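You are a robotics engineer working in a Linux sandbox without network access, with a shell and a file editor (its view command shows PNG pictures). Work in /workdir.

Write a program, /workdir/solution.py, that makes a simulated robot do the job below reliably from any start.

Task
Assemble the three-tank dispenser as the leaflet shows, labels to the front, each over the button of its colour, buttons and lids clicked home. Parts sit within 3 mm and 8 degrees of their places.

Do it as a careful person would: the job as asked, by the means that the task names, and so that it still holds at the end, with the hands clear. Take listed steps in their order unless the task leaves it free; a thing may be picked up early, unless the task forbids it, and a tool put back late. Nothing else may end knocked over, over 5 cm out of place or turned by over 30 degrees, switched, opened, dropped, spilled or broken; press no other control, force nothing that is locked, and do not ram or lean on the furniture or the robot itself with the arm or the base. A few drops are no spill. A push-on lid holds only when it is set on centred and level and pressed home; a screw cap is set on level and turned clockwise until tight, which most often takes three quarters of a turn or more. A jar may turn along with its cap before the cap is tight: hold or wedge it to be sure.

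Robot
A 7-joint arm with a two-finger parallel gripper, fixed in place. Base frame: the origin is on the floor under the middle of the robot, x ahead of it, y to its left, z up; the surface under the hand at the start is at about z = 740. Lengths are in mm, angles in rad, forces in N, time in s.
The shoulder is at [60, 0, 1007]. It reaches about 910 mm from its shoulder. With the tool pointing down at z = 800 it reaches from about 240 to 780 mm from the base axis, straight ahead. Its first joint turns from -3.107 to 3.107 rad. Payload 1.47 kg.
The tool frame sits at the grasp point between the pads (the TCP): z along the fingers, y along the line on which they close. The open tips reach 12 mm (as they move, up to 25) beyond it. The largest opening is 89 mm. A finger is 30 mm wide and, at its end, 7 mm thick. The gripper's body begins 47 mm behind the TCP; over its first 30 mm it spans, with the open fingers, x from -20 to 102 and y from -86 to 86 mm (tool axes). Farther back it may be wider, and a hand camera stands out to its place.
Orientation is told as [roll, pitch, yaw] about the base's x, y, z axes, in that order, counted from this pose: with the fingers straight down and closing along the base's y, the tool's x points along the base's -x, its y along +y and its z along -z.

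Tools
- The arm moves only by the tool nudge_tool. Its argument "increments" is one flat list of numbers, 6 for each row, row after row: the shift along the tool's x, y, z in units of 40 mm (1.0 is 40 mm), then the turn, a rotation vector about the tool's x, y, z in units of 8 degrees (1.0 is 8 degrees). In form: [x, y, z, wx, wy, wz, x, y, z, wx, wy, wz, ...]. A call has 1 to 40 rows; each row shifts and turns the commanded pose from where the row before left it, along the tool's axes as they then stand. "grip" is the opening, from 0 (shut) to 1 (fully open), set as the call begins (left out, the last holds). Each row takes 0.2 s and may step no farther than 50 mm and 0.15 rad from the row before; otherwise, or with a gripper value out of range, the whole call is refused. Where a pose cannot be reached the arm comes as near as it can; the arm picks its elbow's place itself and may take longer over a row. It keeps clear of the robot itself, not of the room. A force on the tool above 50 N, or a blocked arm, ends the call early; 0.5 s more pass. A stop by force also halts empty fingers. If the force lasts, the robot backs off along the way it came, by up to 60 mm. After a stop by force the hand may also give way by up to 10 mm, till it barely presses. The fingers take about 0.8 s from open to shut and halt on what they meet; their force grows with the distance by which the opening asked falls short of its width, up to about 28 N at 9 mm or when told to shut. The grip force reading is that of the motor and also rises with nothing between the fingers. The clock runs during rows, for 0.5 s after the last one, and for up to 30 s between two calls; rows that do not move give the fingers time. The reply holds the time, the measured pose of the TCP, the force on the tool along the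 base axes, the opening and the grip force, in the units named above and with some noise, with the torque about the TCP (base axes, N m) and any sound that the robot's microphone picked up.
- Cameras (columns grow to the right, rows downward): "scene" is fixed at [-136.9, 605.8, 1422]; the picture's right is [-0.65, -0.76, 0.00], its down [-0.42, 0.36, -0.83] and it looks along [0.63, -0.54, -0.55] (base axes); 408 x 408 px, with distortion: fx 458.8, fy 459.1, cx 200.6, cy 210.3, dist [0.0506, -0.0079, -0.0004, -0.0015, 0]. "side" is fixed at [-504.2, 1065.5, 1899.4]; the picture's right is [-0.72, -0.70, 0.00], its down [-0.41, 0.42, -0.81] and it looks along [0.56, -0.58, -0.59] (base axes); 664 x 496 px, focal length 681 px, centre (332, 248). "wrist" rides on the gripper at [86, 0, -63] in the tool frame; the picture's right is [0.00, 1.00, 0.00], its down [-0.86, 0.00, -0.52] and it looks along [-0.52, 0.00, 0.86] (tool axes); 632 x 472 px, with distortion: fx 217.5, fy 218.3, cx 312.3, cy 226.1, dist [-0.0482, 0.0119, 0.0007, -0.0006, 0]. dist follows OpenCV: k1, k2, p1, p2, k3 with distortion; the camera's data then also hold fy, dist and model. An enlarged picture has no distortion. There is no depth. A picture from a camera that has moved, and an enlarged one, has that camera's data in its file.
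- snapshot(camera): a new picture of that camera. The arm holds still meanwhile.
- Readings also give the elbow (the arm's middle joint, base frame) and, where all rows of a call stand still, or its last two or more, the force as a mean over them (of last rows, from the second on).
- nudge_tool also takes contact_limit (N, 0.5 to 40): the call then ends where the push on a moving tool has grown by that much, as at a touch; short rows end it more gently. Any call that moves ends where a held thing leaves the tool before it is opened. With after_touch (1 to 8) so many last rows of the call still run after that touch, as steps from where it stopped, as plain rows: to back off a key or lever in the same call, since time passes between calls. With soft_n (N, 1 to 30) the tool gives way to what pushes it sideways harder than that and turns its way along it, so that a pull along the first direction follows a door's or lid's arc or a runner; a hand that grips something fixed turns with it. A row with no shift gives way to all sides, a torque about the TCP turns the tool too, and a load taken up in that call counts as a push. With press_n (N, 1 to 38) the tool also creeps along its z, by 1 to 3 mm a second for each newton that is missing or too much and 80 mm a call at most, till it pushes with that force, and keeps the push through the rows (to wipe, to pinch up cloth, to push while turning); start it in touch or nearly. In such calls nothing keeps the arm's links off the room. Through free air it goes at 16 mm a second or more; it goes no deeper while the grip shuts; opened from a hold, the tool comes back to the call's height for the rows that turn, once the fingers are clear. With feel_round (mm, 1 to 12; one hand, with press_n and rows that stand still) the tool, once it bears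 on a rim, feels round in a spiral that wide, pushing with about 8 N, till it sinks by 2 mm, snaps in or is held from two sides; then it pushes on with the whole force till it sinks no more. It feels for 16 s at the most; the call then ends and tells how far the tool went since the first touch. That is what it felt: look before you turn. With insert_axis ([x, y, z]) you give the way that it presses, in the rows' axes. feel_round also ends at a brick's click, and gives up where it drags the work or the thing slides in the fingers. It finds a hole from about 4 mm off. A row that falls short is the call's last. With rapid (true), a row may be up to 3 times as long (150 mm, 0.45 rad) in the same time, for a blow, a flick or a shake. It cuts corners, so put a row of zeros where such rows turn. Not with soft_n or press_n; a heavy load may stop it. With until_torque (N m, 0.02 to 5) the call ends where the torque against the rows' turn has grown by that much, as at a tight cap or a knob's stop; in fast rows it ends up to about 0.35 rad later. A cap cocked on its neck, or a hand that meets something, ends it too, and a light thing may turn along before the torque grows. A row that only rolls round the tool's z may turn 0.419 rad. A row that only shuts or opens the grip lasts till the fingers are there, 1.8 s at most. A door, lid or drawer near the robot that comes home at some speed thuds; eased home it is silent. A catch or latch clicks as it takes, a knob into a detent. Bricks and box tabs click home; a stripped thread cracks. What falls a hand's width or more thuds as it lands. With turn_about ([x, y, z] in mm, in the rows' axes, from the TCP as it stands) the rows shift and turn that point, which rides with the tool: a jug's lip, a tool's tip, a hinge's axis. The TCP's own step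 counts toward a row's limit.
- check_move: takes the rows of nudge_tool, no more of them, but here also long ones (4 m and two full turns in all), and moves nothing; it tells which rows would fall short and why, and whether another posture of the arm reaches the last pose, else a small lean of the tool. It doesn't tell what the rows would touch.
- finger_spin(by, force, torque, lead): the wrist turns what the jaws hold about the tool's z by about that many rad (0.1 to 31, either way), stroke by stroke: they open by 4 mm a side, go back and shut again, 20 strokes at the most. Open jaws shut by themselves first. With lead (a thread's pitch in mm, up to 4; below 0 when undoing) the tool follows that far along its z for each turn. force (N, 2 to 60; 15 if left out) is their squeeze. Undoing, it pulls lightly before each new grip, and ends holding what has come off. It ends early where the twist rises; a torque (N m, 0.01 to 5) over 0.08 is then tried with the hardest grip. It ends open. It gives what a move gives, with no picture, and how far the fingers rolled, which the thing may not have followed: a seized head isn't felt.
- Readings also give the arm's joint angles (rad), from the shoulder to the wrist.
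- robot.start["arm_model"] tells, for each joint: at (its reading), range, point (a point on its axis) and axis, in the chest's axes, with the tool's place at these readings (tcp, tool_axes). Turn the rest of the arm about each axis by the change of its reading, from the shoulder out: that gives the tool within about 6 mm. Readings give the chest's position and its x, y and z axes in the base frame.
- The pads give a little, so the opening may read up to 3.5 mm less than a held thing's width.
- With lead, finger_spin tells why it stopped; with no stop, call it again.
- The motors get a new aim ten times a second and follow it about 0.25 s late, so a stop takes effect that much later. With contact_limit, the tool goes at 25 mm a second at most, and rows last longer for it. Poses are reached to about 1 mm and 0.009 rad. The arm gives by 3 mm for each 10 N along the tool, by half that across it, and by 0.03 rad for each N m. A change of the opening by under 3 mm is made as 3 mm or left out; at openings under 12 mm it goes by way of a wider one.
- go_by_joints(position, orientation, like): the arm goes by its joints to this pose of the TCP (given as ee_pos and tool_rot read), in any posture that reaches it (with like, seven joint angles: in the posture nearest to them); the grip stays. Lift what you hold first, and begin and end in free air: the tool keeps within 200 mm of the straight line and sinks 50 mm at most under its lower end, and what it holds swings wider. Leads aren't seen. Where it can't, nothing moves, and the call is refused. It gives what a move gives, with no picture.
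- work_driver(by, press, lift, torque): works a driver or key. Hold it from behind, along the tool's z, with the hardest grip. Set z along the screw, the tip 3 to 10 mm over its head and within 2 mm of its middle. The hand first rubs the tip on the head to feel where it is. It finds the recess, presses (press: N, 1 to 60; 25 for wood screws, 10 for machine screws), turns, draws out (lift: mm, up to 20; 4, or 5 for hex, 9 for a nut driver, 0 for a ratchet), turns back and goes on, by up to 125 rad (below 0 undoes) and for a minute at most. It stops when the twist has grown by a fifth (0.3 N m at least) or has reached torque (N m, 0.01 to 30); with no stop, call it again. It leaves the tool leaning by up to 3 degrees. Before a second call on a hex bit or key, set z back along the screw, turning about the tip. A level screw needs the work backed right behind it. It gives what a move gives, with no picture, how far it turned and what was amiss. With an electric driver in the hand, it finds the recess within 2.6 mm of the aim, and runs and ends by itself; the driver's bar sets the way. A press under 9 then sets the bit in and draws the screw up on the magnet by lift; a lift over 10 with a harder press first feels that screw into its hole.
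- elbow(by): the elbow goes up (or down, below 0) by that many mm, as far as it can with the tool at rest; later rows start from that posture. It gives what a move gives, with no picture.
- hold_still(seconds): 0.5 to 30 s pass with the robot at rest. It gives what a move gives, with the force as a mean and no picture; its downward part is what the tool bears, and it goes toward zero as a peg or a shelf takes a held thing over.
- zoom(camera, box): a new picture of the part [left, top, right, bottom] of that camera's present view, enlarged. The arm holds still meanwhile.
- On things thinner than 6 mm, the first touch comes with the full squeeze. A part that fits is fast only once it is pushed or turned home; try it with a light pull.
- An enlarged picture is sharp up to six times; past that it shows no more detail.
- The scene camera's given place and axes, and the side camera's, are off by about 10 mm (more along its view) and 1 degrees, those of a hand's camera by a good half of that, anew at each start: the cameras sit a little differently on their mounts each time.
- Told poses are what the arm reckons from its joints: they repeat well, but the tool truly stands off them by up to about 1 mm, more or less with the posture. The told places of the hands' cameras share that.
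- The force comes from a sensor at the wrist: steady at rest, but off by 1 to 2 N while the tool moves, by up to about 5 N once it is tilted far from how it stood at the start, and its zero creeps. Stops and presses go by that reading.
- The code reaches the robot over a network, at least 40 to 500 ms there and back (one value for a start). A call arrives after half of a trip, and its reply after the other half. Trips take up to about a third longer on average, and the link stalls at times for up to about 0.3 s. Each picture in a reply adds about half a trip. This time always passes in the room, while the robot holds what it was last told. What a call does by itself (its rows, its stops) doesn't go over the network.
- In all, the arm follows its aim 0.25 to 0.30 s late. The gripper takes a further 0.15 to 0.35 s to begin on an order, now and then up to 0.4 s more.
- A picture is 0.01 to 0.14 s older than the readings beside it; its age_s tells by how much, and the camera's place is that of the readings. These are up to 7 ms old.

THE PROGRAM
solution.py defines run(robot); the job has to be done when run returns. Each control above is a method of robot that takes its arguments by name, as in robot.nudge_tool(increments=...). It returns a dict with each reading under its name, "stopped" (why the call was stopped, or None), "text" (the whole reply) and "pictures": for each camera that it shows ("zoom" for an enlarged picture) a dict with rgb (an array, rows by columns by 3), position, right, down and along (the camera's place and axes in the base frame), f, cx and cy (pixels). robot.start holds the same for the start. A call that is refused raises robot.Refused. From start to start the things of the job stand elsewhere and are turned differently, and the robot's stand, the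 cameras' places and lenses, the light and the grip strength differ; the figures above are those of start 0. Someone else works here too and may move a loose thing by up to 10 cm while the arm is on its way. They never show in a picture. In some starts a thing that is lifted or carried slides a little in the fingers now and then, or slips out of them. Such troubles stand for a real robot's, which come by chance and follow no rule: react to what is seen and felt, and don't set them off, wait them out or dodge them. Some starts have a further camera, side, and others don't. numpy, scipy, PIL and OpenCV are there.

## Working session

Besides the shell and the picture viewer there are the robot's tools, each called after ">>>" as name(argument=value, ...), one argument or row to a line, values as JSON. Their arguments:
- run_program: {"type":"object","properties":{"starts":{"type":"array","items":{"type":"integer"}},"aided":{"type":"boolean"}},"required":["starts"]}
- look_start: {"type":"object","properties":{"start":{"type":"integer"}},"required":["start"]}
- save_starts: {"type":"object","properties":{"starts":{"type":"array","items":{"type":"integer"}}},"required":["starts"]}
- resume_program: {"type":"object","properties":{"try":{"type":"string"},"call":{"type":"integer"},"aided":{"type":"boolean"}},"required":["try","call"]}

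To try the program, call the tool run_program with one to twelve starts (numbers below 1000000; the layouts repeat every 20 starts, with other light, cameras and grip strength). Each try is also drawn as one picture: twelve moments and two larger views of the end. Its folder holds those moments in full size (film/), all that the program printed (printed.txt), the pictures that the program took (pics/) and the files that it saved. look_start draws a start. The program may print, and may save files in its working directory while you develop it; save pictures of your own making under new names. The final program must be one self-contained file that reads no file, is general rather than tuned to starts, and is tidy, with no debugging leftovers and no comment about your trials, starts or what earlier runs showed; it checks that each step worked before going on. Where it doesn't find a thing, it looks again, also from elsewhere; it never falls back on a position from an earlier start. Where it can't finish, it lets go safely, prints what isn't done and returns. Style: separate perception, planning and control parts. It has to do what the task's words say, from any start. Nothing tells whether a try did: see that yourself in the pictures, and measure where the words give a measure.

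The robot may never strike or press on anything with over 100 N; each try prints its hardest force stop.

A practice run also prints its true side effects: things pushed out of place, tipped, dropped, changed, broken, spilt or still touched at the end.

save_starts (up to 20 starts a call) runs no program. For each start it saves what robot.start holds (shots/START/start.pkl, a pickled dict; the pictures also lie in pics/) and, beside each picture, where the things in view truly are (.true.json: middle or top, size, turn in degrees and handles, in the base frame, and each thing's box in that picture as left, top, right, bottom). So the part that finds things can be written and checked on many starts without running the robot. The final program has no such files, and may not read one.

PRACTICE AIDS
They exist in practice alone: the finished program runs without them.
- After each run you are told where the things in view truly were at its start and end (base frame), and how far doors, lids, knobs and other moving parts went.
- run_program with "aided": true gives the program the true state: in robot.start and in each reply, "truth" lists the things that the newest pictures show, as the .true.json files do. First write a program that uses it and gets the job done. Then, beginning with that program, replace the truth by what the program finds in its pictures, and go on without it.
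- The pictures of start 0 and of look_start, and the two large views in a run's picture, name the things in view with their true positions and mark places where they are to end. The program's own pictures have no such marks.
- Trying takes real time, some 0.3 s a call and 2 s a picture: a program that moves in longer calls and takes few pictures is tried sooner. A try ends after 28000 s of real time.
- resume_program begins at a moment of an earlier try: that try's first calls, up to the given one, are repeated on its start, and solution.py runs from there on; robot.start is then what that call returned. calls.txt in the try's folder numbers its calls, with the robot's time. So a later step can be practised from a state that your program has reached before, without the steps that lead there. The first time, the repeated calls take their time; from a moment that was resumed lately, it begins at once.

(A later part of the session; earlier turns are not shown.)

```bash
cd /workdir; cat src/70_job.py; cat tools/devlog.py tools/dev.py tools/lg.py tools/sum.py tools/build.sh
```

```text
# ======================================================================================
# The job
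# ======================================================================================

STEPS = [("tray", 1)] + [(kind, bay) for kind in ("button", "valve", "ring", "tank", "lid") for bay in range(3)]
RESTS_ON = {"ring": "valve", "tank": "ring", "lid": "tank"}
BAY_NAMES = ("left", "middle", "right")
HARDEST_PUSH = 41.0
FINE = (2, 1.5, 1, 0.7, 0.5, 0.4)


class Assembler(Worker):
    """Fetches the parts one by one, puts them in and checks them."""

    def __init__(self, robot):
        super().__init__(robot)
        self.stale = False

    def look_at(self, kind, pose, margin=10.0):
        return self.camera.close(Thing(kind, pose).corners, margin)

    def holding(self, kind):
        return -(7 if kind == "ring" else 3.5) < self.arm.gap - HANDLING[kind].width < 3

    # ---- Taking a part up and setting it down

    def find_again(self, thing, guess, span):
        """A close look at a part that is about to be gripped. Gives its pose."""
        seen = examine([self.look_at(thing.kind, guess, span + 6)], thing.kind, guess, self.scene.wood,
                       self.scene.everything(but=thing), span, deg(span))
        LOG("  seen", DEBUG[-1].notes, SHOW(inverse(guess) @ DEBUG[-1].pose))
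        if (seen is None or abs(wrap(heading(seen.pose) - heading(guess))) > deg(15)
                or abs(wrap(seen.hue - thing.hue)) > 0.7):
            raise Trouble(f"the {thing.kind} is no longer where it was")
        return seen.pose

    def pick(self, grasp):
        arm, scene, thing, kind = self.arm, self.scene, grasp.thing, grasp.thing.kind
        LOG("PICK", kind, grasp.part[:3, 3], "cost", round(grasp.cost, 2), "gap", grasp.gap, SHOW(grasp.part @ grasp.hand @ FINGERS_DOWN))
        self.go_above(grasp.part @ grasp.hand)
        arm.grip(grasp.gap)
        if scene.changed(self.camera.whole(), grasp.part[:3, 3]):
            raise Trouble("something has been moved")
        arm.approach(shift(z=45) @ grasp.part @ grasp.hand)
        thing.pose = self.find_again(thing, grasp.part, 8.0)
        target = thing.pose @ grasp.hand
        arm.move(shift(z=45) @ target)
        arm.approach(target)
        arm.settle(target, 1.0)
        self.find_again(thing, thing.pose, 2.0)
        arm.grip(0)
        if not self.holding(kind):
            raise Trouble(f"the fingers missed the {kind}")
        fit = fit_shape([self.look_at(kind, thing.pose)], *thing.placed, (2, 3, 0, 0, 0, 0.05), FINE,
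                        scene.everything(but=thing))
        LOG("  gripped", round(fit.match, 2), fit.points, SHOW(grasp.hand @ inverse(arm.pose) @ fit.pose))
        scene.loose.remove(thing)
        self.held = Thing(kind, inverse(arm.pose) @ fit.pose, thing.hue)

    def check_hold(self, view):
        """Measures anew how the part lies between the fingers."""
        held, tool = self.held, view.tool
        if not self.holding(held.kind):
            raise Trouble(f"the {held.kind} has left the fingers")
        spin = 0.04 if held.kind == "lid" else 0.004
        fit = fit_shape([view], SHAPES[held.kind], tool @ held.pose, (1.5, 0.4, 1.5, 0.005, 0.04, spin),
                        FINE, axes=tool @ shift(z=15), noise=0.0)
        LOG("  hold", round(fit.match, 2), fit.points, SHOW(inverse(tool @ held.pose) @ fit.pose))
        held.pose = inverse(tool) @ fit.pose

    def let_go(self):
        self.arm.grip(HANDLING[self.held.kind].width + 9)
        self.held = None

    def set_aside(self, keep_free=()):
        """Sets the held part down on a free spot of the table."""
        arm, held = self.arm, self.held
        now = Thing(held.kind, arm.pose @ held.pose, held.hue)
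        spot = self.planner.free_spot(now, inverse(held.pose), arm.angles, keep_free)
        if spot is None:
            raise NoWay(f"there is no room to set the {held.kind} down")
        LOG("ASIDE", held.kind, spot[:3, 3])
        self.travel(shift(z=CARRY_GAP) @ spot @ inverse(held.pose))
        self.check_hold(self.look_at(held.kind, arm.pose @ held.pose))
        arm.move(shift(z=CARRY_GAP) @ spot @ inverse(held.pose))
        arm.feel(shift(z=-CARRY_GAP - 6) @ arm.aim, 3.0, 2.0)
        if not self.holding(held.kind):
            raise Trouble(f"the {held.kind} has left the fingers")
        self.let_go()
        self.scene.loose.append(Thing(held.kind, spot, held.hue))

    def candidates(self, kind, bay):
        things = [thing for thing in self.scene.loose if thing.kind == kind]
        if kind not in ("button", "tank"):
            return things
        return [thing for thing in things if self.bay_of(thing.hue) == bay]

    def bay_of(self, hue):
        return np.argmin(np.abs(wrap(np.array(self.bay_hues) - hue)))

    def fetch(self, kind, bay):
        """Takes up a part for this seat, after clearing away what hinders that."""
        planner, seat = self.planner, seat_of(kind, bay, self.scene.housing)
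        for _ in range(8):
            things = self.candidates(kind, bay)
            if not things:
                raise Trouble(f"no {kind} is in sight")
            grasps = list(filter(None, (planner.grasp(thing, self.arm.angles, seat) for thing in things)))
            grasp = min(grasps, key=lambda grasp: grasp.cost, default=None)
            hindrances = grasp.in_way + planner.in_way_of_seat(grasp, seat) if grasp else things[:1]
            if not hindrances:
                return self.pick(grasp)
            clearing = planner.grasp(hindrances[0], self.arm.angles)
            if clearing and clearing.in_way:
                clearing = planner.grasp(clearing.in_way[0], self.arm.angles)
            if clearing is None or clearing.in_way:
                raise NoWay(f"the way to the {kind} can't be cleared")
            keep_free = [([box((-200, 0), (-115, 115), (0, 150))], self.scene.housing)]
            if grasp:
                keep_free += [(hand_shape(grasp.gap), grasp.part @ grasp.hand)]
            self.pick(clearing)
            self.set_aside(keep_free)
        raise NoWay(f"the way to the {kind} can't be cleared")

    # ---- Putting a part in

    def local_seat(self, view, kind, bay):
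        """The seat as this view shows it: the arm's reckoning is off a little with each posture."""
        scene = self.scene
        in_hand = [(SHAPES[kind], view.tool @ self.held.pose)] if self.held else []
        if kind == "lid":
            tank = scene.fitted["tank", bay]
            fit = fit_shape([view], *tank.placed, (1.0, 1.0, 0.3, 0, 0, 0.02), FINE[1:], in_hand, noise=0.0)
            LOG("  seat", round(fit.match, 2), fit.points, SHOW(inverse(tank.pose) @ fit.pose))
            return fit.pose @ shift(z=HANDLING["lid"].seat[1] - HANDLING["tank"].seat[1])
        fit = fit_shape([view], HOUSING, scene.housing, (1.0, 1.0, 0.3, 0, 0, 0.002), FINE[1:],
                        in_hand + scene.built()[1:], noise=0.0)
        LOG("  seat", round(fit.match, 2), fit.points, SHOW(inverse(scene.housing) @ fit.pose))
        return seat_of(kind, bay, fit.pose)

    def drive(self, home, way, unloaded, limit_at):
        """Pushes toward home in small steps, up to a force that depends on how far it still is."""
        arm, clicks, force = self.arm, self.arm.clicks, 0.0
        for _ in range(30):
            short = (home - arm.pose)[:3, 3] @ way
            if force >= limit_at(short) or short < -4 or (arm.clicks > clicks and short < 3):
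                break
            force = arm.push(way, np.clip((limit_at(short) - force) / 2.2, 1.0, 3.0), unloaded)
        arm.relax(unloaded)
        LOG("  driven: short", round((home - arm.pose)[:3, 3] @ way, 1), "force", round(force, 1), "clicks", arm.clicks - clicks, "side", (home - arm.pose)[:3, 3])
        return (home - arm.pose)[:3, 3] @ way

    def put_in(self, kind, seat, feel_round):
        """Takes the held part along its way in. Tells whether it got past the rim; if not, backs out."""
        arm, how = self.arm, HANDLING[kind]
        hover, *stops = [stop @ inverse(self.held.pose) for stop in way_in(kind, seat)]

        def limit_at(short):
            return 12.0 if short > how.rim - 2.5 else HARDEST_PUSH if how.clicks or short > 2 else 7.0
        arm.move(hover)
        unloaded = arm.weigh()
        arm.feel(stops[0], 6.0, 8.0)
        if apart(arm.pose, stops[0]) < 4:
            for start, end in zip(stops, stops[1:]):
                way = (end - start)[:3, 3] / apart(start, end)
                if start is stops[0]:
                    arm.settle(start, 0.45, way)
                arm.feel(shift(*way * (apart(start, end) + 4)) @ arm.aim, 5.0, 2.5)
                LOG("  felt", (end - arm.pose)[:3, 3])
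                short = self.drive(end, way, unloaded, limit_at) if self.holding(kind) else np.inf
                if short > how.rim - 2.5 and feel_round and self.holding(kind):
                    arm.feel_round(way)
                    short = self.drive(end, way, unloaded, limit_at)
                if short > how.rim - 2.5:
                    break
            else:
                return True
            arm.move(stops[0])
        arm.move(hover)
        return False

    def insert(self, kind, bay):
        """Puts the held part in its seat and lets go. Gives the seat as it was seen."""
        arm, seat = self.arm, seat_of(kind, bay, self.scene.housing)
        self.travel(way_in(kind, seat)[0] @ inverse(self.held.pose))
        for attempt in range(4):
            view = self.camera.close(np.r_[apply(arm.pose, self.held.corners), Thing(kind, seat).corners], 12)
            self.check_hold(view)
            seat = self.local_seat(view, kind, bay)
            if self.put_in(kind, seat, attempt > 0) and self.holding(kind):
                self.let_go()
                return seat
        raise Trouble(f"the {kind} doesn't go in")

    def press_home(self, kind, seat):
        """Presses a part home with the finger tips. Gives how far it still stands out."""
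        arm, how = self.arm, HANDLING[kind]
        (gap, x, z), way = how.press, seat[:3, :3] @ how.way
        home = seat @ hand_pose((x, 0, z + finger_reach(gap)), 0)
        start = shift(*-way * (how.rim + 3)) @ home
        arm.move(shift(*-way * 30) @ arm.aim)
        arm.grip(gap)
        if np.linalg.norm(untwist(inverse(arm.aim) @ start)[3:]) < deg(35):
            arm.move(start)
        else:
            self.travel(start)
        arm.settle(start, 0.8, way)
        unloaded = arm.weigh()
        arm.feel(shift(*way * (how.rim + 7)) @ arm.aim, 5.0, 2.5)
        short = self.drive(home, way, unloaded, lambda short: HARDEST_PUSH if how.clicks or short > 0.5 else 20.0)
        arm.move(start)
        return short

    def inspect(self, kind, bay):
        """Looks at a seat from the front. Tells whether the right part sits there as it should."""
        scene, shape, how = self.scene, SHAPES[kind], HANDLING[kind]
        seat = seat_of(kind, bay, scene.housing)
        target = apply(seat, corners_of(shape).mean(0))
        if not self.visit(viewpoint(target, far, heading(seat), deg(tilt))
                          for far, tilt in ((190, -8), (190, 0), (240, 0), (300, 8))):
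            raise NoWay(f"the {kind} can't be looked at")
        view = self.look_at(kind, seat, 22)
        seat = self.local_seat(view, kind, bay)
        others = [(HOUSING, scene.housing)] + [thing.placed for key, thing in scene.fitted.items() if key != (kind, bay)]
        guess = search_shape([view], shape, seat @ shift(*-8 * how.way), 11 * np.abs(how.way), 1.0, blockers=others)
        fit = fit_shape([view], shape, guess, np.r_[0.6 + 2 * np.abs(how.way), 0.02, 0.02, 0.03], FINE, others, noise=0.0)
        off = untwist(inverse(seat) @ fit.pose)
        LOG("  placed", kind, round(fit.match, 2), fit.points, SHOW(inverse(seat) @ fit.pose))
        if kind == "tank":
            pose, hue = label_side([view], fit.pose, scene.wood, others)
            if abs(wrap(heading(pose) - heading(seat))) > 1 or self.bay_of(hue) != bay:
                return False
        return fit.match > 0.4 and np.linalg.norm(off[:3]) < 2.5 and np.linalg.norm(off[3:]) < deg(6)

    # ---- The steps

    def recover(self):
        """Gets the hand free and empty after something went wrong."""
        arm = self.arm
        self.stale = True
        arm.weigh()
        if self.held and self.holding(self.held.kind):
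            try:
                self.set_aside()
            except Trouble:
                if self.holding(self.held.kind):
                    raise
        self.held = None
        arm.grip(arm.gap + 10)
        self.rise()

    def install(self, kind, bay):
        scene, how = self.scene, HANDLING[kind]
        if self.stale:
            self.survey()
            self.stale = False
        self.fetch(kind, bay)
        hue, clicks = self.held.hue, self.arm.clicks
        seat = self.insert(kind, bay)
        scene.fitted[kind, bay] = Thing(kind, seat_of(kind, bay, scene.housing), hue)
        try:
            if how.press and not (how.clicks and self.arm.clicks > clicks):
                self.press_home(kind, seat)
            if not self.inspect(kind, bay):
                LOG("NOTPLACED")
        except Trouble:
            del scene.fitted[kind, bay]
            raise

    def assemble(self):
        for kind, bay in STEPS:
            for _ in range(4):
                if (kind, bay) in self.scene.fitted or (kind in RESTS_ON and (RESTS_ON[kind], bay) not in self.scene.fitted):
                    break
                try:
                    LOG("=====", kind, bay)
                    self.install(kind, bay)
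                except Trouble as trouble:
                    LOG("TROUBLE", kind, bay, trouble)
                    self.recover()


def run(robot):
    job = Assembler(robot)
    try:
        job.get_bearings()
        LOG_CAL(job)
        job.assemble()
        job.rise()
    except Trouble as trouble:
        print("Stopped:", trouble)
    missing = [kind if kind == "tray" else f"{BAY_NAMES[bay]} {kind}" for kind, bay in STEPS
               if (kind, bay) not in job.scene.fitted]
    print("Not done: " + ", ".join(missing) if missing else "The dispenser is assembled.")


# ---- development only ----
import pickle as _pickle, time as _time
np.set_printoptions(precision=2, suppress=True, linewidth=200)
_LOG = open("log.txt", "w")
def LOG(*a):
    print(*a, file=_LOG, flush=True)
_PLAIN = ('stopped','text','t','ee_pos','tool_rot','force','moment','finger_gap','grip_force','joint angles','elbow',"joints allow a turn about the tool's z of",'chest position','chest axes','truth','pictures','mean force')
class Spy:
    def __init__(s, robot):
        s.r = robot; s.start = robot.start; s.Refused = robot.Refused; s.n = 0; s.truth = {}; s.note(robot.start)
    def note(s, o):
        if 'truth' in o: s.seen = o['truth']
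    def near(s, o):
        if not o.get('truth') or not hasattr(s, 'tool'): return ''
        t = min([t for t in o['truth'] if 'centre' in t], key=lambda t: np.linalg.norm(np.array(t['centre']) - s.tool[:3, 3]))
        return f"T {t['name']} {t['centre']} rel {apply(inverse(s.tool), t['centre']).round(1).tolist()} yaw {t['yaw']} tilt {t['tilt']}"
    def __getattr__(s, name):
        def call(**k):
            s.n += 1
            show = {a: (np.round(np.reshape(b, (-1, 6)).sum(0) * [40, 40, 40, 8, 8, 8], 1).tolist() + [len(b) // 6] if a == 'increments' else np.round(b, 2).tolist() if not isinstance(b, str) else b) for a, b in k.items()}
            try:
                o = getattr(s.r, name)(**k)
            except s.r.Refused as e:
                LOG(f'#{s.n} REFUSED', name, show, e); s.n -= 1; raise
            s.note(o)
            if name in ('snapshot', 'zoom'):
                LOG(f'#{s.n}', name, show.get('box', ''), s.near(o), list(o) if s.n < 6 else '')
                p = list(o['pictures'].values())[0]
                _pickle.dump({'pictures': {'p': {**p, 'rgb': cv2.imencode('.png', p['rgb'])[1]}}, 'truth': o.get('truth'), 'gap': getattr(s, 'gap', 88.8), 'tool': getattr(s, 'tool', None)}, open(f'p{s.n:04d}.pkl', 'wb'))
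            elif 'ee_pos' in o:
                s.gap = o['finger_gap']; s.tool = shift(*o['ee_pos']); s.tool[:3, :3] = Rotation.from_euler('xyz', o['tool_rot']).as_matrix(); s.tool = s.tool @ FINGERS_DOWN
                LOG(f'#{s.n}', name[:5], *[f'{a[:5]}={b}' for a, b in show.items()], '->', o['t'], o['ee_pos'], np.round(np.degrees(o['tool_rot']), 1).tolist(), 'F', o.get('mean force', o['force']), 'M', o['moment'], 'gap', o['finger_gap'], o['grip_force'],
                    *(['J', np.round(o['joint angles'], 2).tolist()]), (o['stopped'] or '')[:70], *[f'{a}:{o[a]}' for a in o if a not in _PLAIN and not a.startswith('stopped')])
            return o
        return call
def SHOW(p): return untwist(p) * [1, 1, 1, 57.3, 57.3, 57.3]
def LOG_CAL(job):
    _pickle.dump(((job.camera.rig.place, job.camera.rig.mount), job.scene.housing, job.scene.leaflet, job.bay_hues), open("cal.pkl", "wb"))
    LOG("CAL", SHOW(job.camera.rig.mount), job.camera.rig.place[:3, 3], job.scene.housing[:3, 3], np.degrees(heading(job.scene.housing)), np.degrees(job.bay_hues or 0))
_run = run
def run(robot):
    import traceback
    t0 = _time.time()
    try: _run(Spy(robot))
    except Exception:
        LOG("CRASH", traceback.format_exc()); print("CRASH", traceback.format_exc()[-300:])
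    LOG("END real", round(_time.time() - t0), "cpu", round(_time.process_time()))
import glob,pickle,sys,os
_src=''.join(open(f).read() for f in sorted(glob.glob('/workdir/src/[0-9]*.py')))
exec(compile(_src,'/tmp/_all.py','exec')); open('/tmp/_all.py','w').write(_src)
from PIL import Image
def LOG(*a): pass
def SHOW(p): return untwist(p) * [1, 1, 1, 57.3, 57.3, 57.3]
np.set_printoptions(precision=2,suppress=True,linewidth=160)
def load(f,mount=None,gap=None):
    return View(list(pickle.load(open(f,'rb'))['pictures'].values())[0],mount,gap)
def bright(rgb):
    m=rgb.astype(float); return (255*(m/np.percentile(m,99.5)).clip(0,1)**0.8).astype('uint8')
def draw(view,items,blockers=(),im=None,col=(255,0,0)):
    im=bright(view.rgb) if im is None else im
    for shape,pose in items:
        p,n,o=outline(view,shape,pose,blockers,spacing=5)
        for u in view.pixels(p): cv2.circle(im,(int(round(u[0]*8)),int(round(u[1]*8))),7,col,-1,shift=3)
    return im
def montage(ims,out,cols,scale=1):
    ims=[cv2.resize(m,None,fx=scale,fy=scale,interpolation=cv2.INTER_AREA) if scale!=1 else m for m in ims]
    h=max(m.shape[0] for m in ims);w=max(m.shape[1] for m in ims)
    W=np.zeros((h*((len(ims)+cols-1)//cols),w*cols,3),'uint8')
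    for i,m in enumerate(ims): W[h*(i//cols):h*(i//cols)+m.shape[0],w*(i%cols):w*(i%cols)+m.shape[1]]=m if m.ndim==3 else m[...,None]
    Image.fromarray(W).save(out)
def fit_geometry(groups,par,free,widths,calibrate=False,dof=(5,5,1e-3,1e-5,1e-5,0.2)):
    """groups: list of [views,pose,blockers]; fits shape parameters, poses and (maybe) mount, with per-view slack."""
    par=dict(par); nv=sum(len(g[0]) for g in groups); nf=len(free); ng=len(groups)
    for width in widths:
        N=nf+6*ng+6+6*nv; H=np.zeros((N,N)); b=np.zeros(N); iv=0; tot=cnt=0
        for gi,g in enumerate(groups):
            build=g[2]; shape=build(par); ds={}
            for ki,k in enumerate(free):
                if k.split('_')[0]!=build.__name__: continue
                s2=build({**par,k:par[k]+0.01}); ds[ki]=[((b.points-a.points)/0.01,(b.radius-a.radius)/0.01) for a,b in zip(shape,s2)]
            for v in g[0]:
                P,n,o=outline(v,shape,g[1],[(h[2](par),h[1]) for h in groups if h is not g and h[2].__name__=='H' and g[2].__name__!='H'],spacing=4)
                if len(P)<8: iv+=1; continue
                wp=max(width*v.f/np.median(P[:,2]),0.8); off,st=match_edges(v,P,n,wp)
                w=st*(1-(off/(2.5*wp+.5))**2).clip(0)**2; tot+=w.sum(); cnt+=len(w)
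                S=pixel_slopes(v,P,n); J=np.zeros((len(P),N)); tc=inverse(v.camera)@g[1]; Po=apply(inverse(tc),P); So=S[:,:3]@tc[:3,:3]
                for pi,piece in enumerate(shape):
                    m=o==pi
                    if not m.any(): continue
                    q=Po[m]-piece.radius*So[m]/np.linalg.norm(So[m],axis=1)[:,None]
                    sup=So[m]@piece.points.T/np.linalg.norm(So[m],axis=1)[:,None]; idx=np.argsort(-sup,1)[:,:2]
                    A,B=piece.points[idx[:,0]],piece.points[idx[:,1]]; t=(((q-A)*(B-A)).sum(1)/(((B-A)**2).sum(1)+1e-9)).clip(0,1)[:,None]
                    for k in ds:
                        dV,dr=ds[k][pi]; J[m,k]=(So[m]*((1-t)*dV[idx[:,0]]+t*dV[idx[:,1]])).sum(1)+dr*np.linalg.norm(So[m],axis=1)
                J[:,nf+6*gi:][:,:6]=S@adjoint(tc); J[:,nf+6*ng:][:,:6]=-S; J[:,nf+6*ng+6+6*iv:][:,:6]=-S; iv+=1
                w=w/(1+wp)**2; H+=J.T*w@J; b+=J.T*w@off
        pr=1/np.r_[np.full(nf,2.),np.tile(dof,ng),MOUNT_FREEDOM if calibrate else np.full(6,1e-7),np.tile(POSE_NOISE,nv)]**2
        C=np.linalg.inv(H+np.diag(pr)); x=C@b
        for k,name in enumerate(free): par[name]+=x[k]
        for gi,g in enumerate(groups): g[1]=g[1]@twist(x[nf+6*gi:][:6])
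        if calibrate: m=groups[0][0][0].mount; m[:]=m@twist(x[nf+6*ng:][:6])
    print('match',round(tot/cnt,2),' '.join(f'{k}={par[k]:.2f}({np.sqrt(C[i,i]):.2f})' for i,k in enumerate(free)))
    print(' view slack rms',x[nf+6*ng+6:].reshape(-1,6).std(0)*[1,1,1,1e3,1e3,1e3])
    for g in groups: print(' pose',g[2].__name__,g[1][:3,3],np.degrees(untwist(g[1])[3:]))
    return par
def loadp(run,n,mount=None):
    d=pickle.load(open(f'{run}/p{n:04d}.pkl','rb')); p=dict(d['pictures']['p']); p['rgb']=cv2.imdecode(p['rgb'],1)
    rig=mount or Rig(); place=rig.place
    v=View(p,rig); v.gap=d['gap']; v.valid&=1-v.silhouette(hand_shape(d['gap']),v.tool,grow=3.0); v.truth=d['truth']; return v
import re
def zooms(run,a=0,b=10**9):
    z=[int(re.match(r'#(\d+)',l).group(1)) for l in open(run+'/log.txt') if re.match(r'#\d+ (zoom|snapshot)',l)]
    return [n for n in z if a<=n<=b]
def true_things(views):
    T={}
    for v in views:
        for t in v.truth or []: T[(t['name'],tuple(t['centre']))]=t
    out=[]
    for t in T.values():
        k=t['name'].split()[-1]
        if k not in SHAPES or (k=='tray' and 'drip' not in t['name']): continue
        P=shift(*t['centre'][:2],t['foot_top_z'][0])@turn(z=deg(t['yaw']+90))
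        if k=='tray': P=P@shift(15)
        if k=='button': P=P@shift(-6)
        th=Thing(k,P); th.name=t['name']; out.append(th)
    return out
def survey_run(r,n=16):
    m,H,L=cal(r)[:3]; V=[loadp(r,k,m) for k in zooms(r)[:n]]
    t=find_table([V],H[2,3]); S=Survey(V,t); return V,S,H
def cal(r):
    c=list(pickle.load(open(r+'/cal.pkl','rb'))); rig=Rig()
    if isinstance(c[0],tuple): rig.place,rig.mount=c[0]
    else: rig.mount=c[0]
    return [rig]+c[1:]
import sys,re
f=sys.argv[1]; a=int(sys.argv[2]) if len(sys.argv)>2 else 0; b=int(sys.argv[3]) if len(sys.argv)>3 else 10**9; keep=sys.argv[4] if len(sys.argv)>4 else ''
n=0
for l in open(f if f.endswith('txt') else f+'/log.txt'):
    m=re.match(r'#(\d+)',l)
    if m: n=int(m.group(1))
    if not a<=n<=b: continue
    if m and re.search(r'snapshot|zoom',l) and 'p' not in keep: continue
    l=l.strip().replace('incre=','').replace(', ',' ').replace('nudge ','')
    l=re.sub(r"(?<![\d.])-?0\.0(?!\d)","0",l)
    if 'J' not in keep: l=re.sub(r' J \[[^\]]*\]','',l); l=re.sub(r' like=\[[^\]]*\]','',l)
    if 'M' not in keep: l=re.sub(r' M \[[^\]]*\]','',l)
    print(l[:420])
import re,sys
for r in sys.argv[1:]:
    L=open(r+'/log.txt').read().split('\n'); print('##',r,L[-2][:60],'swings',sum('go_by' in l for l in L),'surveys',sum(l.startswith('SURVEY') for l in L))
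    step=''
    for l in L:
        if l.startswith('====='): step=l[6:]
        if re.search(r'REFUSED|^TROUBLE|^  check|NOWAY|NOTPLACED|^  gone|CRASH|Error|heard:thud|stops so far',l): print('  ',step,'|',(l if not l.startswith('#') else l[:6]+' '+l[-130:])[:230])
#!/bin/bash
# build.sh [extra files appended]
cd /workdir; cat src/[0-9]*.py "$@" > solution.py
```

```bash
cd /workdir; grep -n "=====" runs/018_start2/log.txt | head -5; awk '/===== tray/,/===== button 1/' runs/018_start2/log.txt > /tmp/a.txt; python3 tools/lg.py /tmp/a.txt 0 100000 pM | cut -c1-260 | sed -n '14,120p'
```

```text
41:===== tray 1
110:===== button 0
160:===== button 1
198:===== button 2
238:===== valve 0
#62 [0 0 0 0 0 0 1] grip=0 -> 101.8 [314.2 -27.1 807.9] [0.1 0.1 -89.8] F [0.1 -0.24 -0.13] M [0.04 0.02 0.01] gap 12.0 28.0
#63 zoom [236 209 399 330] T valve [315.0 -27.0 770.0] rel [0 0.7 37.9] yaw 100.0 tilt 1
gripped 0.81 115 [ 0.23 -0.46 -0.04 -0.11 -0.11 -0.12]
ASIDE valve [407.09 361.02 739.94]
#65 [208.3 347.0 -17.5 -0.1 0.3 -90.3 34] -> 110.6 [404.9 361.3 826.6] [0.2 0 0.2] F [0.2 -0.3 -0.5] M [0.04 0.03 0] gap 11.6 27.7
#66 zoom [236 208 398 330] T valve [405.0 361.0 789.0] rel [-0.1 -0.5 37.6] yaw -170.0 tilt 1
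hold 0.88 119 [-0.96  0.65  0.43  0.29  0.2   0.  ]
#67 [-0.7 -0.3 0.4 0.3 -0.2 0 1] -> 112.2 [405.8 360.2 826.5] [0.2 0.1 0.2] F [0.1 -0.3 -0.3] M [0.04 0.02 0] gap 11.6 27.9
#68 [0 0.1 24.0 0 0 0 13] conta=3.0 -> 115.6 [406.2 360.6 807.5] [0.2 0.1 0.2] F [0.1 -0.3 0.4] M [0 0.05 0.01] gap 11.6 28.2 stopped in row 13: the force on the tool changed by as much as was ask
#69 [0 0 0 0 0 0 1] grip=0.24 -> 117.0 [406.2 360.7 807.5] [0.2 0.1 0.2] F [0.12 -0.1 -0.01] M [0.01 0.04 0.01] gap 20.9 0
PICK tray [320.38 258.54 739.94] cost 1.43 gap 28 [266.57 226.49 769.75  -2.15   7.81  30.73]
#71 [164.6 -96.9 -63.9 2.4 7.9 -30.4 11] -> 120.6 [266.2 226.7 882.1] [-0.5 7.9 30.7] F [0.3 -0.1 0] M [0.01 0.04 0.01] gap 20.9 0
#72 [0 0 0 0 0 0 1] grip=0.32 -> 122.1 [266.4 226.8 882.1] [-0.5 8.0 30.7] F [0.21 -0.05 -0.15] M [0.01 0.04 0.01] gap 27.6 0
#73 snapshot  T drip tray [307.0 252.0 752.0] rel [-65.5 2.0 122.1] yaw -59.0 tilt 0
#74 [-9.3 0 66.4 0 0 0 9] conta=6.0 -> 126.1 [266.4 226.6 815.1] [-0.5 8.0 30.7] F [0.1 -0.1 0] M [0.02 0.01 0] gap 27.6 0
#75 zoom [167 181 466 404] T drip tray [307.0 252.0 752.0] rel [-56.2 1.6 55.8] yaw -59.0 tilt 0
seen (0.87 1.0 0.51 0.01) [-1.44  1.51  0.    0.    0.    0.15]
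#76 [1.4 1.3 0.2 0 0 -0.1 1] -> 127.7 [264.9 226.7 815.4] [-0.5 8.0 30.7] F [0.1 -0.1 -0.1] M [0 0.02 0] gap 27.6 0.1
#77 [-6.3 0 44.6 0 0 0 6] conta=6.0 -> 130.3 [264.0 226.1 770.5] [-0.5 8.1 30.7] F [0.1 0 0] M [0 0.03 0] gap 27.6 0.1
#78 [-0.6 0.2 0.4 -0.3 0 -0.2 1] -> 131.4 [265.4 226.7 769.8] [0 8.1 31.3] F [0.2 -0.1 -0.1] M [0.01 0.02 0] gap 27.6 0
#79 zoom [130 193 503 472] T drip tray [307.0 252.0 752.0] rel [-50.7 0 10.8] yaw -59.0 tilt 0
seen (0.84 1.0 0.11 0.01) [-0.02 -0.03  0.    0.   -0.    0.02]
#80 [0 0 0 0 0 0 1] grip=0 -> 133.4 [265.2 226.6 769.7] [0 8.1 31.3] F [0.17 -0.15 -0.05] M [0.02 0.09 0] gap 14.0 27.8
#81 zoom [127 188 507 472] T drip tray [307.0 252.0 752.0] rel [-50.9 0 10.7] yaw -59.0 tilt 0
gripped 0.74 222 [-0.6   0.02  0.13  0.   -0.08 -0.1 ]
#83 [63.0 -270.4 -10.3 -4.0 0 30.8 24] -> 140.3 [267.5 -56.2 790.0] [-0.4 7.8 -0.1] F [0 -0.1 -0.8] M [0.01 0.06 0] gap 14.0 27.7
#84 zoom [123 182 510 472] T drip tray [316.0 -57.0 773.0] rel [-50.4 -0.6 10.3] yaw -90.0 tilt 1
hold 0.69 215 [ 0.47  0.01  0.19 -0.01 -0.07  0.02]
seat 0.92 16 [ 0.24 -0.22 -0.16 -0.   -0.   -0.  ]
#85 [0.2 -0.2 0.3 0 0.1 0 1] -> 141.9 [267.5 -55.9 789.6] [-0.4 7.9 0] F [0.1 -0.2 -0.8] M [0.02 0.06 0] gap 14.0 27.8
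#86 [0 0 0 0 0 0 2] -> 143.1 [267.5 -56.0 789.7] [-0.4 7.8 0] F [0.11 -0.14 -0.76] M [0.03 0.06 0] gap 14.0 27.7
#87 [-94.2 -0.1 -12.5 0 0 0 12] conta=6.0 -> 147.7 [361.3 -56.5 788.1] [-0.4 7.8 0] F [0 -0.3 -0.9] M [0.04 0.04 0] gap 14.0 27.5
#88 [-2.1 0.6 1.4 -0.4 0.4 0 1] -> 148.7 [363.7 -55.5 786.4] [0 8.2 0] F [-0.1 -0.2 -0.8] M [0.03 0.03 0] gap 14.0 28.2
#89 [0.3 -0.2 0 0 0 0 1] -> 149.8 [363.7 -55.5 786.4] [0 8.2 0] F [0 -0.2 -0.9] M [0.03 0.05 0] gap 14.0 28.0
#90 [0.3 -0.2 0 0 0 0 1] -> 150.8 [362.8 -56.3 787.3] [0 8.2 0] F [0 -0.3 -1.0] M [0.03 0.07 0] gap 14.0 27.7
#91 [-0.3 0.2 0.5 0 0 0 1] -> 151.9 [363.4 -55.5 786.1] [0 8.2 0.1] F [0.1 -0.2 -0.9] M [0.03 0.06 0] gap 14.0 28.1
#92 [0.2 -0.2 -0.2 0 0 0.1 1] -> 153.1 [362.9 -56.0 786.9] [0 8.2 0] F [-0.1 -0.4 -1.0] M [0.05 0.05 -0.01] gap 14.0 27.6
#93 [-2.3 -0.1 15.8 0 0 0 7] conta=5.0 -> 154.9 [363.8 -56.0 780.2] [-0.2 8.0 -0.1] F [0.1 -0.4 0.1] M [-0.05 0 0.02] gap 14.0 27.3 stopped in row 5: the force on the tool changed by as much as was aske
felt [-0.65  0.11 -5.77]
#94 [-0.4 0 3.0 0 0 0 3] -> 156.4 [364.4 -56.1 778.5] [-0.8 8.0 -0.3] F [-1.02 0.54 4.54] M [-0.51 -0.09 -0.08] gap 14.4 27.6
#95 [-0.2 0.1 3.0 0 0 0 3] -> 157.9 [365.3 -56.2 778.2] [-0.7 7.7 -0.3] F [-4.41 0.61 14.81] M [-0.47 -0.28 -0.08] gap 14.4 28.0
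#96 [0.5 0.2 3.1 0 0 0 3] -> 159.4 [365.3 -56.4 775.9] [-0.6 7.4 -0.3] F [-3.89 -0.94 18.26] M [-0.36 -0.39 -0.06] gap 14.4 27.5
#97 [-1.6 -0.5 -4.0 0.3 -0.5 0.2 3] -> 160.8 [365.1 -56.3 775.9] [-0.7 7.5 -0.3] F [-0.05 -0.04 3.26] M [-0.27 -0.1 0] gap 14.4 27.8
#98 [0.2 0 -1.0 0 0 0 3] -> 162.2 [364.2 -56.5 776.4] [-0.6 7.6 -0.2] F [0.32 -0.12 1.26] M [-0.2 -0.03 0.03] gap 14.0 27.4
driven: short 2.0 force 19.0 clicks 0 side [-1.05  0.61 -1.97]
#99 [-8.9 0 -1.2 0 0 0 4] conta=5.0 -> 163.9 [366.9 -56.5 776.7] [-0.6 7.7 -0.3] F [-0.6 0.3 1.8] M [-0.19 -0.03 -0.03] gap 14.0 28.1 stopped in row 4: the force on the tool changed by as much as was aske
felt [ 1.25  0.6  -2.27]
#100 [-2.9 0.1 -0.9 0 0 0 3] -> 165.4 [367.4 -56.1 776.4] [-0.9 8.0 -0.1] F [-6.51 -0.62 4.09] M [-0.36 -0.02 0.02] gap 14.0 27.8
#101 [-0.9 -0.1 -1.1 0 0 0 3] -> 166.9 [367.3 -56.2 776.8] [-0.8 8.2 -0.1] F [-6.92 -1.55 2.06] M [-0.31 0.07 0.06] gap 14.0 27.8
#102 [1.8 -0.4 -0.5 0 0 0 3] -> 168.4 [367.3 -56.5 777.3] [-0.5 8.2 -0.1] F [-3.53 0.47 0.36] M [-0.16 0.13 -0.01] gap 14.0 27.7
driven: short 0.8 force 7.0 clicks 0 side [ 0.85  0.6  -2.87]
#103 [0 0 0 0 0 0 1] grip=0.26 -> 170.1 [368.6 -56.6 778.3] [-0.2 7.8 -0.6] F [-1.09 -0.12 -0.19] M [0.03 0 0] gap 23.2 0.1
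#105 [-2.7 0.1 -117.7 -0.6 -7.7 -0.2 7] -> 172.7 [386.7 -56.8 895.0] [0.5 0.2 0] F [-0.2 -0.2 -0.1] M [0.02 -0.02 -0.01] gap 23.2 0
#106 zoom [193 125 435 306] T drip tray [416.0 -57.0 761.0] rel [-29.7 -1.4 133.9] yaw -90.0 tilt 2
seat 0.85 655 [-0.01  0.12 -0.15 -0.   -0.    0.05]
placed tray 0.76 291 [ 1.35 -0.75  0.34 -1.    0.72  0.55]
===== button 0
PICK button [ 245.59 -317.35  739.94] cost 2.38 gap 34 [ 238.59 -317.16  767.8     0.      0.     -1.56]
#108 [7.6 236.7 -137.5 0 0 68.2 13] -> 177.2 [510.7 162.6 1034.5] [0.1 0.2 -68.3] F [-0.3 -0.3 -0.3] M [0.04 -0.03 0] gap 23.2 0.1
#109 go_by posit=[509.96 163.85 1033.32] orien=[0 0 -1.19] -> 179.2 [509.7 162.9 1033.5] [0.1 0.2 -68.3] F [-0.2 -0.3 -0.2] M [0.04 -0.02 0] gap 23.2 0.1
#111 [-12.7 139.8 153.4 0 0 278.9 40] -> 188.4 [252.4 -294.3 879.8] [0.3 -0.1 12.6] F [-0.1 0.1 -0.1] M [-0.02 -0.01 0] gap 23.2 0.1
#112 [16.8 -21.0 0 0 0 14.3 3] -> 189.8 [238.7 -317.3 880.3] [-0.1 0.2 -1.6] F [0.1 0 -0.2] M [-0.01 0.02 0] gap 23.2 0
#113 [0 0 0 0 0 0 1] grip=0.38 -> 191.3 [238.8 -317.1 880.3] [-0.1 0.2 -1.5] F [0.11 0.05 -0.26] M [-0.01 0.01 0] gap 34.4 0
#114 snapshot  T green push button [252.0 -317.0 753.0] rel [-13.6 0.7 127.3] yaw -89.0 tilt 90
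#115 [0 0 67.1 0 0 0 9] conta=6.0 -> 195.5 [239.0 -317.6 813.2] [-0.1 0.2 -1.4] F [0.1 -0.1 -0.3] M [0.01 0.03 0.01] gap 34.4 0
#116 zoom [263 217 372 298] T green push button [252.0 -317.0 753.0] rel [-13.2 1.0 60.1] yaw -89.0 tilt 90
seen (1.0 1.0 -0.08 0.34) [-0.01 -0.15  0.   -0.   -0.    2.93]
#117 [0 -0.5 0 0 0 -2.9 1] -> 197.2 [239.0 -317.7 813.2] [-0.1 0.2 1.3] F [0 -0.1 -0.2] M [0.01 0.01 0.01] gap 34.4 0
#118 [0 0 45.0 0 0 0 6] conta=6.0 -> 199.8 [238.9 -317.7 767.1] [-0.1 0.2 1.2] F [-0.1 -0.2 -0.3] M [0.03 -0.01 0.01] gap 34.4 0
#119 zoom [262 267 376 352] T green push button [252.0 -317.0 753.0] rel [-13.2 0.5 14.1] yaw -89.0 tilt 90
seen (0.99 1.0 -0.09 0.36) [ 0.52  0.14  0.   -0.   -0.    0.08]
#120 [0 0 0 0 0 0 1] grip=0 -> 202.0 [239.0 -317.8 767.3] [-0.1 0.2 1.2] F [-0.07 -0.16 -0.22] M [0.02 0 0] gap 26.0 27.6
#121 zoom [257 263 381 356] T green push button [252.0 -318.0 753.0] rel [-13.0 -0.4 14.3] yaw -89.0 tilt 90
gripped 0.96 70 [ 0.17 -0.46  0.52  0.11 -0.17  0.23]
#123 [-136.5 341.6 -71.1 0.1 0.2 1.7 31] -> 210.2 [373.2 24.4 838.2] [-0.1 0 -0.2] F [0.1 -0.1 -0.4] M [0.02 0.03 0] gap 26.0 27.9
#124 zoom [237 260 398 380] T green push button [386.0 24.0 824.0] rel [-12.8 -0.3 14.2] yaw -90.0 tilt 90
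hold 1.0 54 [-0.03  0.09  0.06  0.03 -0.48 -0.01]
seat 0.93 176 [ 0.38 -0.09  0.02 -0.    0.   -0.02]
#125 [-0.7 -0.1 0 0 0.5 0 1] -> 211.8 [374.2 25.1 838.3] [0 0.7 -0.2] F [0.3 -0.2 -0.5] M [0.03 0.04 0] gap 26.0 27.8
#126 [0 0 0 0 0 0 2] -> 213.0 [374.0 25.1 838.3] [0 0.7 -0.2] F [0.13 -0.21 -0.45] M [0.03 0.03 0] gap 26.0 27.6
#127 [-7.0 0 -0.1 0 0 0 1] conta=6.0 -> 214.2 [380.5 24.4 838.0] [0 0.7 -0.2] F [0 0 -0.5] M [0 0.01 0] gap 26.0 28.3
#128 [-0.1 0.2 -0.2 0.1 0 0.1 1] -> 215.2 [380.9 25.0 837.9] [-0.1 0.7 -0.2] F [0.1 -0.2 -0.5] M [0.01 0.02 0] gap 26.0 28.2
#129 [0.2 -0.1 -0.3 0 0 0.1 1] -> 216.3 [380.3 24.6 839.0] [0 0.7 -0.2] F [0.2 -0.2 -0.7] M [0.02 0.04 0] gap 26.0 27.9
#130 [-0.2 0.1 0.4 0.1 0 0.1 1] -> 217.4 [381.0 25.2 838.6] [-0.3 0.5 -0.6] F [0.5 -0.3 -0.4] M [0.02 0.08 0] gap 26.0 27.5
#131 [0.2 -0.2 0.2 -0.1 0.1 -0.2 1] -> 218.5 [380.7 25.2 838.6] [-0.3 0.5 -0.2] F [0.2 -0.1 -0.6] M [0 0.03 0.01] gap 26.0 28.0
#132 [0 -0.2 0.2 -0.1 0.1 0.1 1] -> 219.7 [380.7 25.1 837.4] [0 0.8 -0.2] F [0.2 -0.1 -0.5] M [0.01 0.04 0.01] gap 26.0 28.1
#133 [-21.0 0.1 -0.3 0 0 0 9] conta=5.0 -> 221.5 [387.4 24.2 837.5] [0 0.8 -0.2] F [-0.1 0 -0.5] M [0 0 0.01] gap 26.0 28.2 stopped in row 5: the force on the tool changed by as much as was aske
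felt [10.24  0.58  0.83]
#134 [-3.0 0 0 0 0 0 3] -> 223.0 [387.6 24.5 837.3] [0 1.1 -0.1] F [-6.28 1.32 3.22] M [0.01 0.05 0.02] gap 26.0 28.4
#135 [-2.5 0.3 -0.8 0 0 0 3] -> 224.4 [387.7 24.6 837.5] [-0.1 1.4 -0.2] F [-10.23 -0.44 3.71] M [-0.01 0.11 -0.04] gap 26.0 27.3
#136 [-1.0 0 -0.8 0 0 0 3] -> 225.9 [387.8 24.7 837.6] [-0.1 1.6 -0.2] F [-13.62 -0.28 5.32] M [0 0.12 -0.05] gap 26.0 28.4
#137 [4.9 0.2 1.2 0.1 0.6 0 3] -> 227.4 [389.1 25.1 838.4] [-0.2 1.4 -0.2] F [-0.32 0.16 -0.14] M [0.02 0.01 0.01] gap 26.0 27.9
driven: short 8.5 force 13.7 clicks 0 side [ 8.54 -0.32 -0.07]
#138 [0 0 0 0 0 0 1] grip=0.39 -> 229.0 [389.0 25.1 838.4] [-0.2 1.4 -0.2] F [0.17 -0.09 -0.59] M [0.01 0.05 0] gap 34.9 0
#139 [30.0 0 0.8 0 0 0 2] -> 230.3 [358.7 24.6 837.5] [-0.2 1.4 -0.2] F [0.2 -0.2 -0.5] M [0.02 0.03 0] gap 34.9 0.1
#140 [0 0 0 0 0 0 1] grip=0 -> 232.2 [359.0 24.6 837.5] [-0.2 1.4 -0.2] F [0.3 -0.17 -0.46] M [0.02 0.06 0] gap 0 22.4
#141 [-5.4 -0.3 -1.5 -0.1 -1.4 -0.1 1] -> 233.2 [364.3 25.0 839.8] [-0.1 -0.2 -0.2] F [0.3 -0.2 -0.7] M [0.03 0.04 0.01] gap 0 22.8
#142 [-0.1 -0.4 0.3 -0.1 0.1 0 1] -> 234.2 [364.9 24.2 838.8] [-0.1 -0.1 -0.2] F [0.1 -0.2 -0.4] M [0.02 0.02 0.01] gap 0 22.4
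#143 [0 0 0 0 0 0 2] -> 235.4 [364.9 24.3 838.9] [-0.1 -0.2 -0.2] F [0.13 -0.15 -0.39] M [0.02 0.03 0.01] gap 0 22.2
#144 [-19.0 0 0 0 0 0 8] conta=5.0 -> 237.9 [383.5 24.3 838.8] [-0.1 -0.1 -0.2] F [0.1 -0.2 -0.4] M [0.03 0.02 0] gap 0 23.1
driven: short -4.0 force 0 clicks 0 side [-4.04  0.05  0.42]
#145 [19.1 0.4 -0.3 0.1 -0.1 0 1] -> 239.0 [364.5 25.2 839.1] [-0.2 -0.3 -0.2] F [0.3 -0.1 -0.4] M [0.01 0.05 0] gap 0 22.8
#147 [-31.0 0.1 -79.7 0 -8.0 0 5] -> 241.3 [394.3 24.9 920.3] [0 -7.8 -0.2] F [0.1 -0.2 -0.6] M [0.03 0.01 0.01] gap 0 22.4
#148 zoom [257 175 374 263] T drip tray [416.0 -57.0 761.0] rel [-0.2 -81.8 160.8] yaw -90.0 tilt 2
seat 0.93 384 [-0.09 -0.22 -0.07 -0.   -0.    0.01]
placed button 0.4 83 [-1.87 -0.24 -0.01  0.88  0.04 -0.34]
===== button 1
```

View /workdir/start0/pics/000_scene.png

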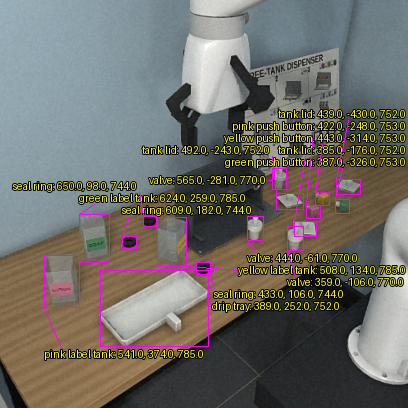

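```bash
cd /workdir; grep -h "placed" runs/018_start*/log.txt runs/017*/log.txt | sort | awk '{$1=$1};1' | cut -c1-80 | awk '{k=$2; n[k]++; if(n[k]<=7) print}'; echo; for r in runs/01[4-8]_start*; do echo $r $(grep -c "^PICK" $r/log.txt) picks, $(grep -c "left the tool" $r/log.txt) left, $(grep -c "heard:thud" $r/log.txt) thud; done; grep -h "  hold" runs/01[4-8]_start*/log.txt | python3 -c "
import sys,re
import numpy as np
R=[[float(x) for x in re.findall(r'-?\d+\.?\d*',l)] for l in sys.stdin]
R=np.array(R); print(len(R)); print(R[(R[:,0]<0.65)|(np.abs(R[:,2:5]).max(1)>1.5)|(np.abs(R[:,5:]).max(1)>2)].round(1).tolist())"; grep -h "driven" runs/018_start5/log.txt | cut -c1-60 | paste - - 
```

```text
placed button 0.4 83 [-1.87 -0.24 -0.01 0.88 0.04 -0.34]
placed button 0.96 81 [-0.43 -0.19 0.46 0.33 -0.05 0.15]
placed button 0.97 81 [-0.59 0.02 0.51 0.23 -0.15 0.14]
placed button 0.97 82 [-0.45 0.01 0.42 0.5 -0.2 -0.05]
placed button 0.98 82 [-0.47 0.15 0.21 -0.54 -0.1 0.15]
placed button 0.99 77 [-0.09 0.22 -0.03 -0.06 0.4 0.09]
placed button 0.99 78 [-0.15 0.28 -0.13 0.02 0.1 0.03]
placed lid 0.84 266 [-0.2 0.1 0.13 0.09 0.65 0.33]
placed lid 0.85 266 [ 0.02 -0.06 -0.27 -0.02 0.66 -0.38]
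placed lid 0.85 267 [-0.23 -0.31 0.12 -0.02 0.84 -0.62]
placed lid 0.86 268 [-0.2 0.16 0.17 -0.1 0.74 0.33]
placed ring 0.74 230 [-0.66 -0.55 0.35 0.22 -0.15 0.04]
placed ring 0.74 232 [-0.55 -0.4 0.44 0.06 -0.37 0.02]
placed ring 0.75 231 [-0.09 -0.46 0.81 0.54 0.1 -0.02]
placed ring 0.77 233 [ 0.05 0.13 0.71 0.2 0.3 -0.3 ]
placed tank 0.64 338 [-0.21 -0.37 -0.16 0.03 0.65 0.73]
placed tank 0.65 341 [ 0.02 -0.02 0.05 -0.02 0.22 -0.07]
placed tank 0.72 341 [ 0. 0.28 -0.07 -0.07 0.39 0.02]
placed tank 0.79 339 [ 0.22 0.23 0.11 0.02 0.72 -0.31]
placed tray 0.76 291 [ 1.35 -0.75 0.34 -1. 0.72 0.55]
placed tray 0.88 291 [ 0.12 -0.3 0.23 0.18 0.32 0.17]
placed tray 0.89 292 [-1.08 -0.54 0.36 0.16 0.06 -0.02]
placed tray 0.9 282 [-1.05 -0.1 0.3 0.17 0.34 0.09]
placed tray 0.91 286 [0.1 0.18 0.3 0.17 0.24 0.09]
placed valve 0.91 161 [-0.59 -0.18 1.04 0.01 -0.12 -0.01]
placed valve 0.91 162 [-0.35 0.37 0.82 -0.08 0.07 -0.12]
placed valve 0.91 162 [-0.75 -0.3 0.92 0.05 -0.07 -0.03]
placed valve 0.92 159 [-0.11 0.39 0.9 -0.29 0.23 -0.07]
placed valve 0.92 161 [-0.48 -0.44 0.97 0.15 0.06 -0.11]
placed valve 0.92 162 [-0.25 0.61 1.26 -0.23 -0.09 -0.16]
placed valve 0.92 162 [-0.25 -0.36 0.74 0.04 -0.07 -0.14]

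runs/014_start0 20 picks, 0 left, 0 thud
runs/015_start1 14 picks, 0 left, 0 thud
runs/015_start2 3 picks, 0 left, 0 thud
runs/015_start3 16 picks, 2 left, 1 thud
runs/015_start4 8 picks, 0 left, 0 thud
runs/015_start5 14 picks, 2 left, 2 thud
runs/015_start6 11 picks, 0 left, 0 thud
runs/016_start0 0 picks, 0 left, 0 thud
runs/017_start0 15 picks, 0 left, 0 thud
runs/017_start5 5 picks, 0 left, 0 thud
runs/018_start0 14 picks, 4 left, 0 thud
runs/018_start2 20 picks, 4 left, 0 thud
runs/018_start5 17 picks, 0 left, 0 thud
  driven: short -0.0 force 7.1 clicks 0 side [ 0.02 -0.42  0	  driven: short 0.6 force 7.9 clicks 0 side [ 0.62 -0.22 -0.
  driven: short -0.8 force 25.6 clicks 1 side [-0.75  0.18  	  driven: short -0.5 force 22.1 clicks 1 side [-0.53  0.55  
  driven: short -1.1 force 29.6 clicks 1 side [-1.06  0.7   	  driven: short 1.6 force 8.6 clicks 0 side [ 1.04 -0.3  -1.
  driven: short 0.5 force 7.7 clicks 0 side [ 0.12 -0.05 -0.	  driven: short 0.4 force 8.0 clicks 0 side [-0.21  0.12 -0.
  driven: short -3.0 force 8.2 clicks 0 side [0.   0.31 2.99	  driven: short 0.1 force 20.3 clicks 0 side [ 0.53 -0.17 -0
  driven: short 0.2 force 7.8 clicks 0 side [-0.53  0.57 -0.	  driven: short 0.7 force 21.4 clicks 0 side [-0.12 -0.35 -0
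  driven: short -0.4 force 8.6 clicks 0 side [-0.42  0.11  0	  driven: short 0.5 force 21.8 clicks 0 side [ 0.66  0.68 -0
  driven: short -0.2 force 8.5 clicks 0 side [0.51 0.55 0.25	  driven: short -0.4 force 7.4 clicks 0 side [-0.07 -0.42  0
  driven: short -0.3 force 7.6 clicks 0 side [-0.27 -0.23  0	  driven: short 0.4 force 14.2 clicks 1 side [-0.49 -0.1  -0
  driven: short -0.2 force 24.2 clicks 1 side [-1.74  0.14  	  driven: short 0.1 force 19.5 clicks 1 side [-1.31  0.58 -0Traceback (most recent call last):
  File "<string>", line 5, in <module>
    R=np.array(R); print(len(R)); print(R[(R[:,0]<0.65)|(np.abs(R[:,2:5]).max(1)>1.5)|(np.abs(R[:,5:]).max(1)>2)].round(1).tolist())
ValueError: setting an array element with a sequence. The requested array has an inhomogeneous shape after 1 dimensions. The detected shape was (88,) + inhomogeneous part.
```

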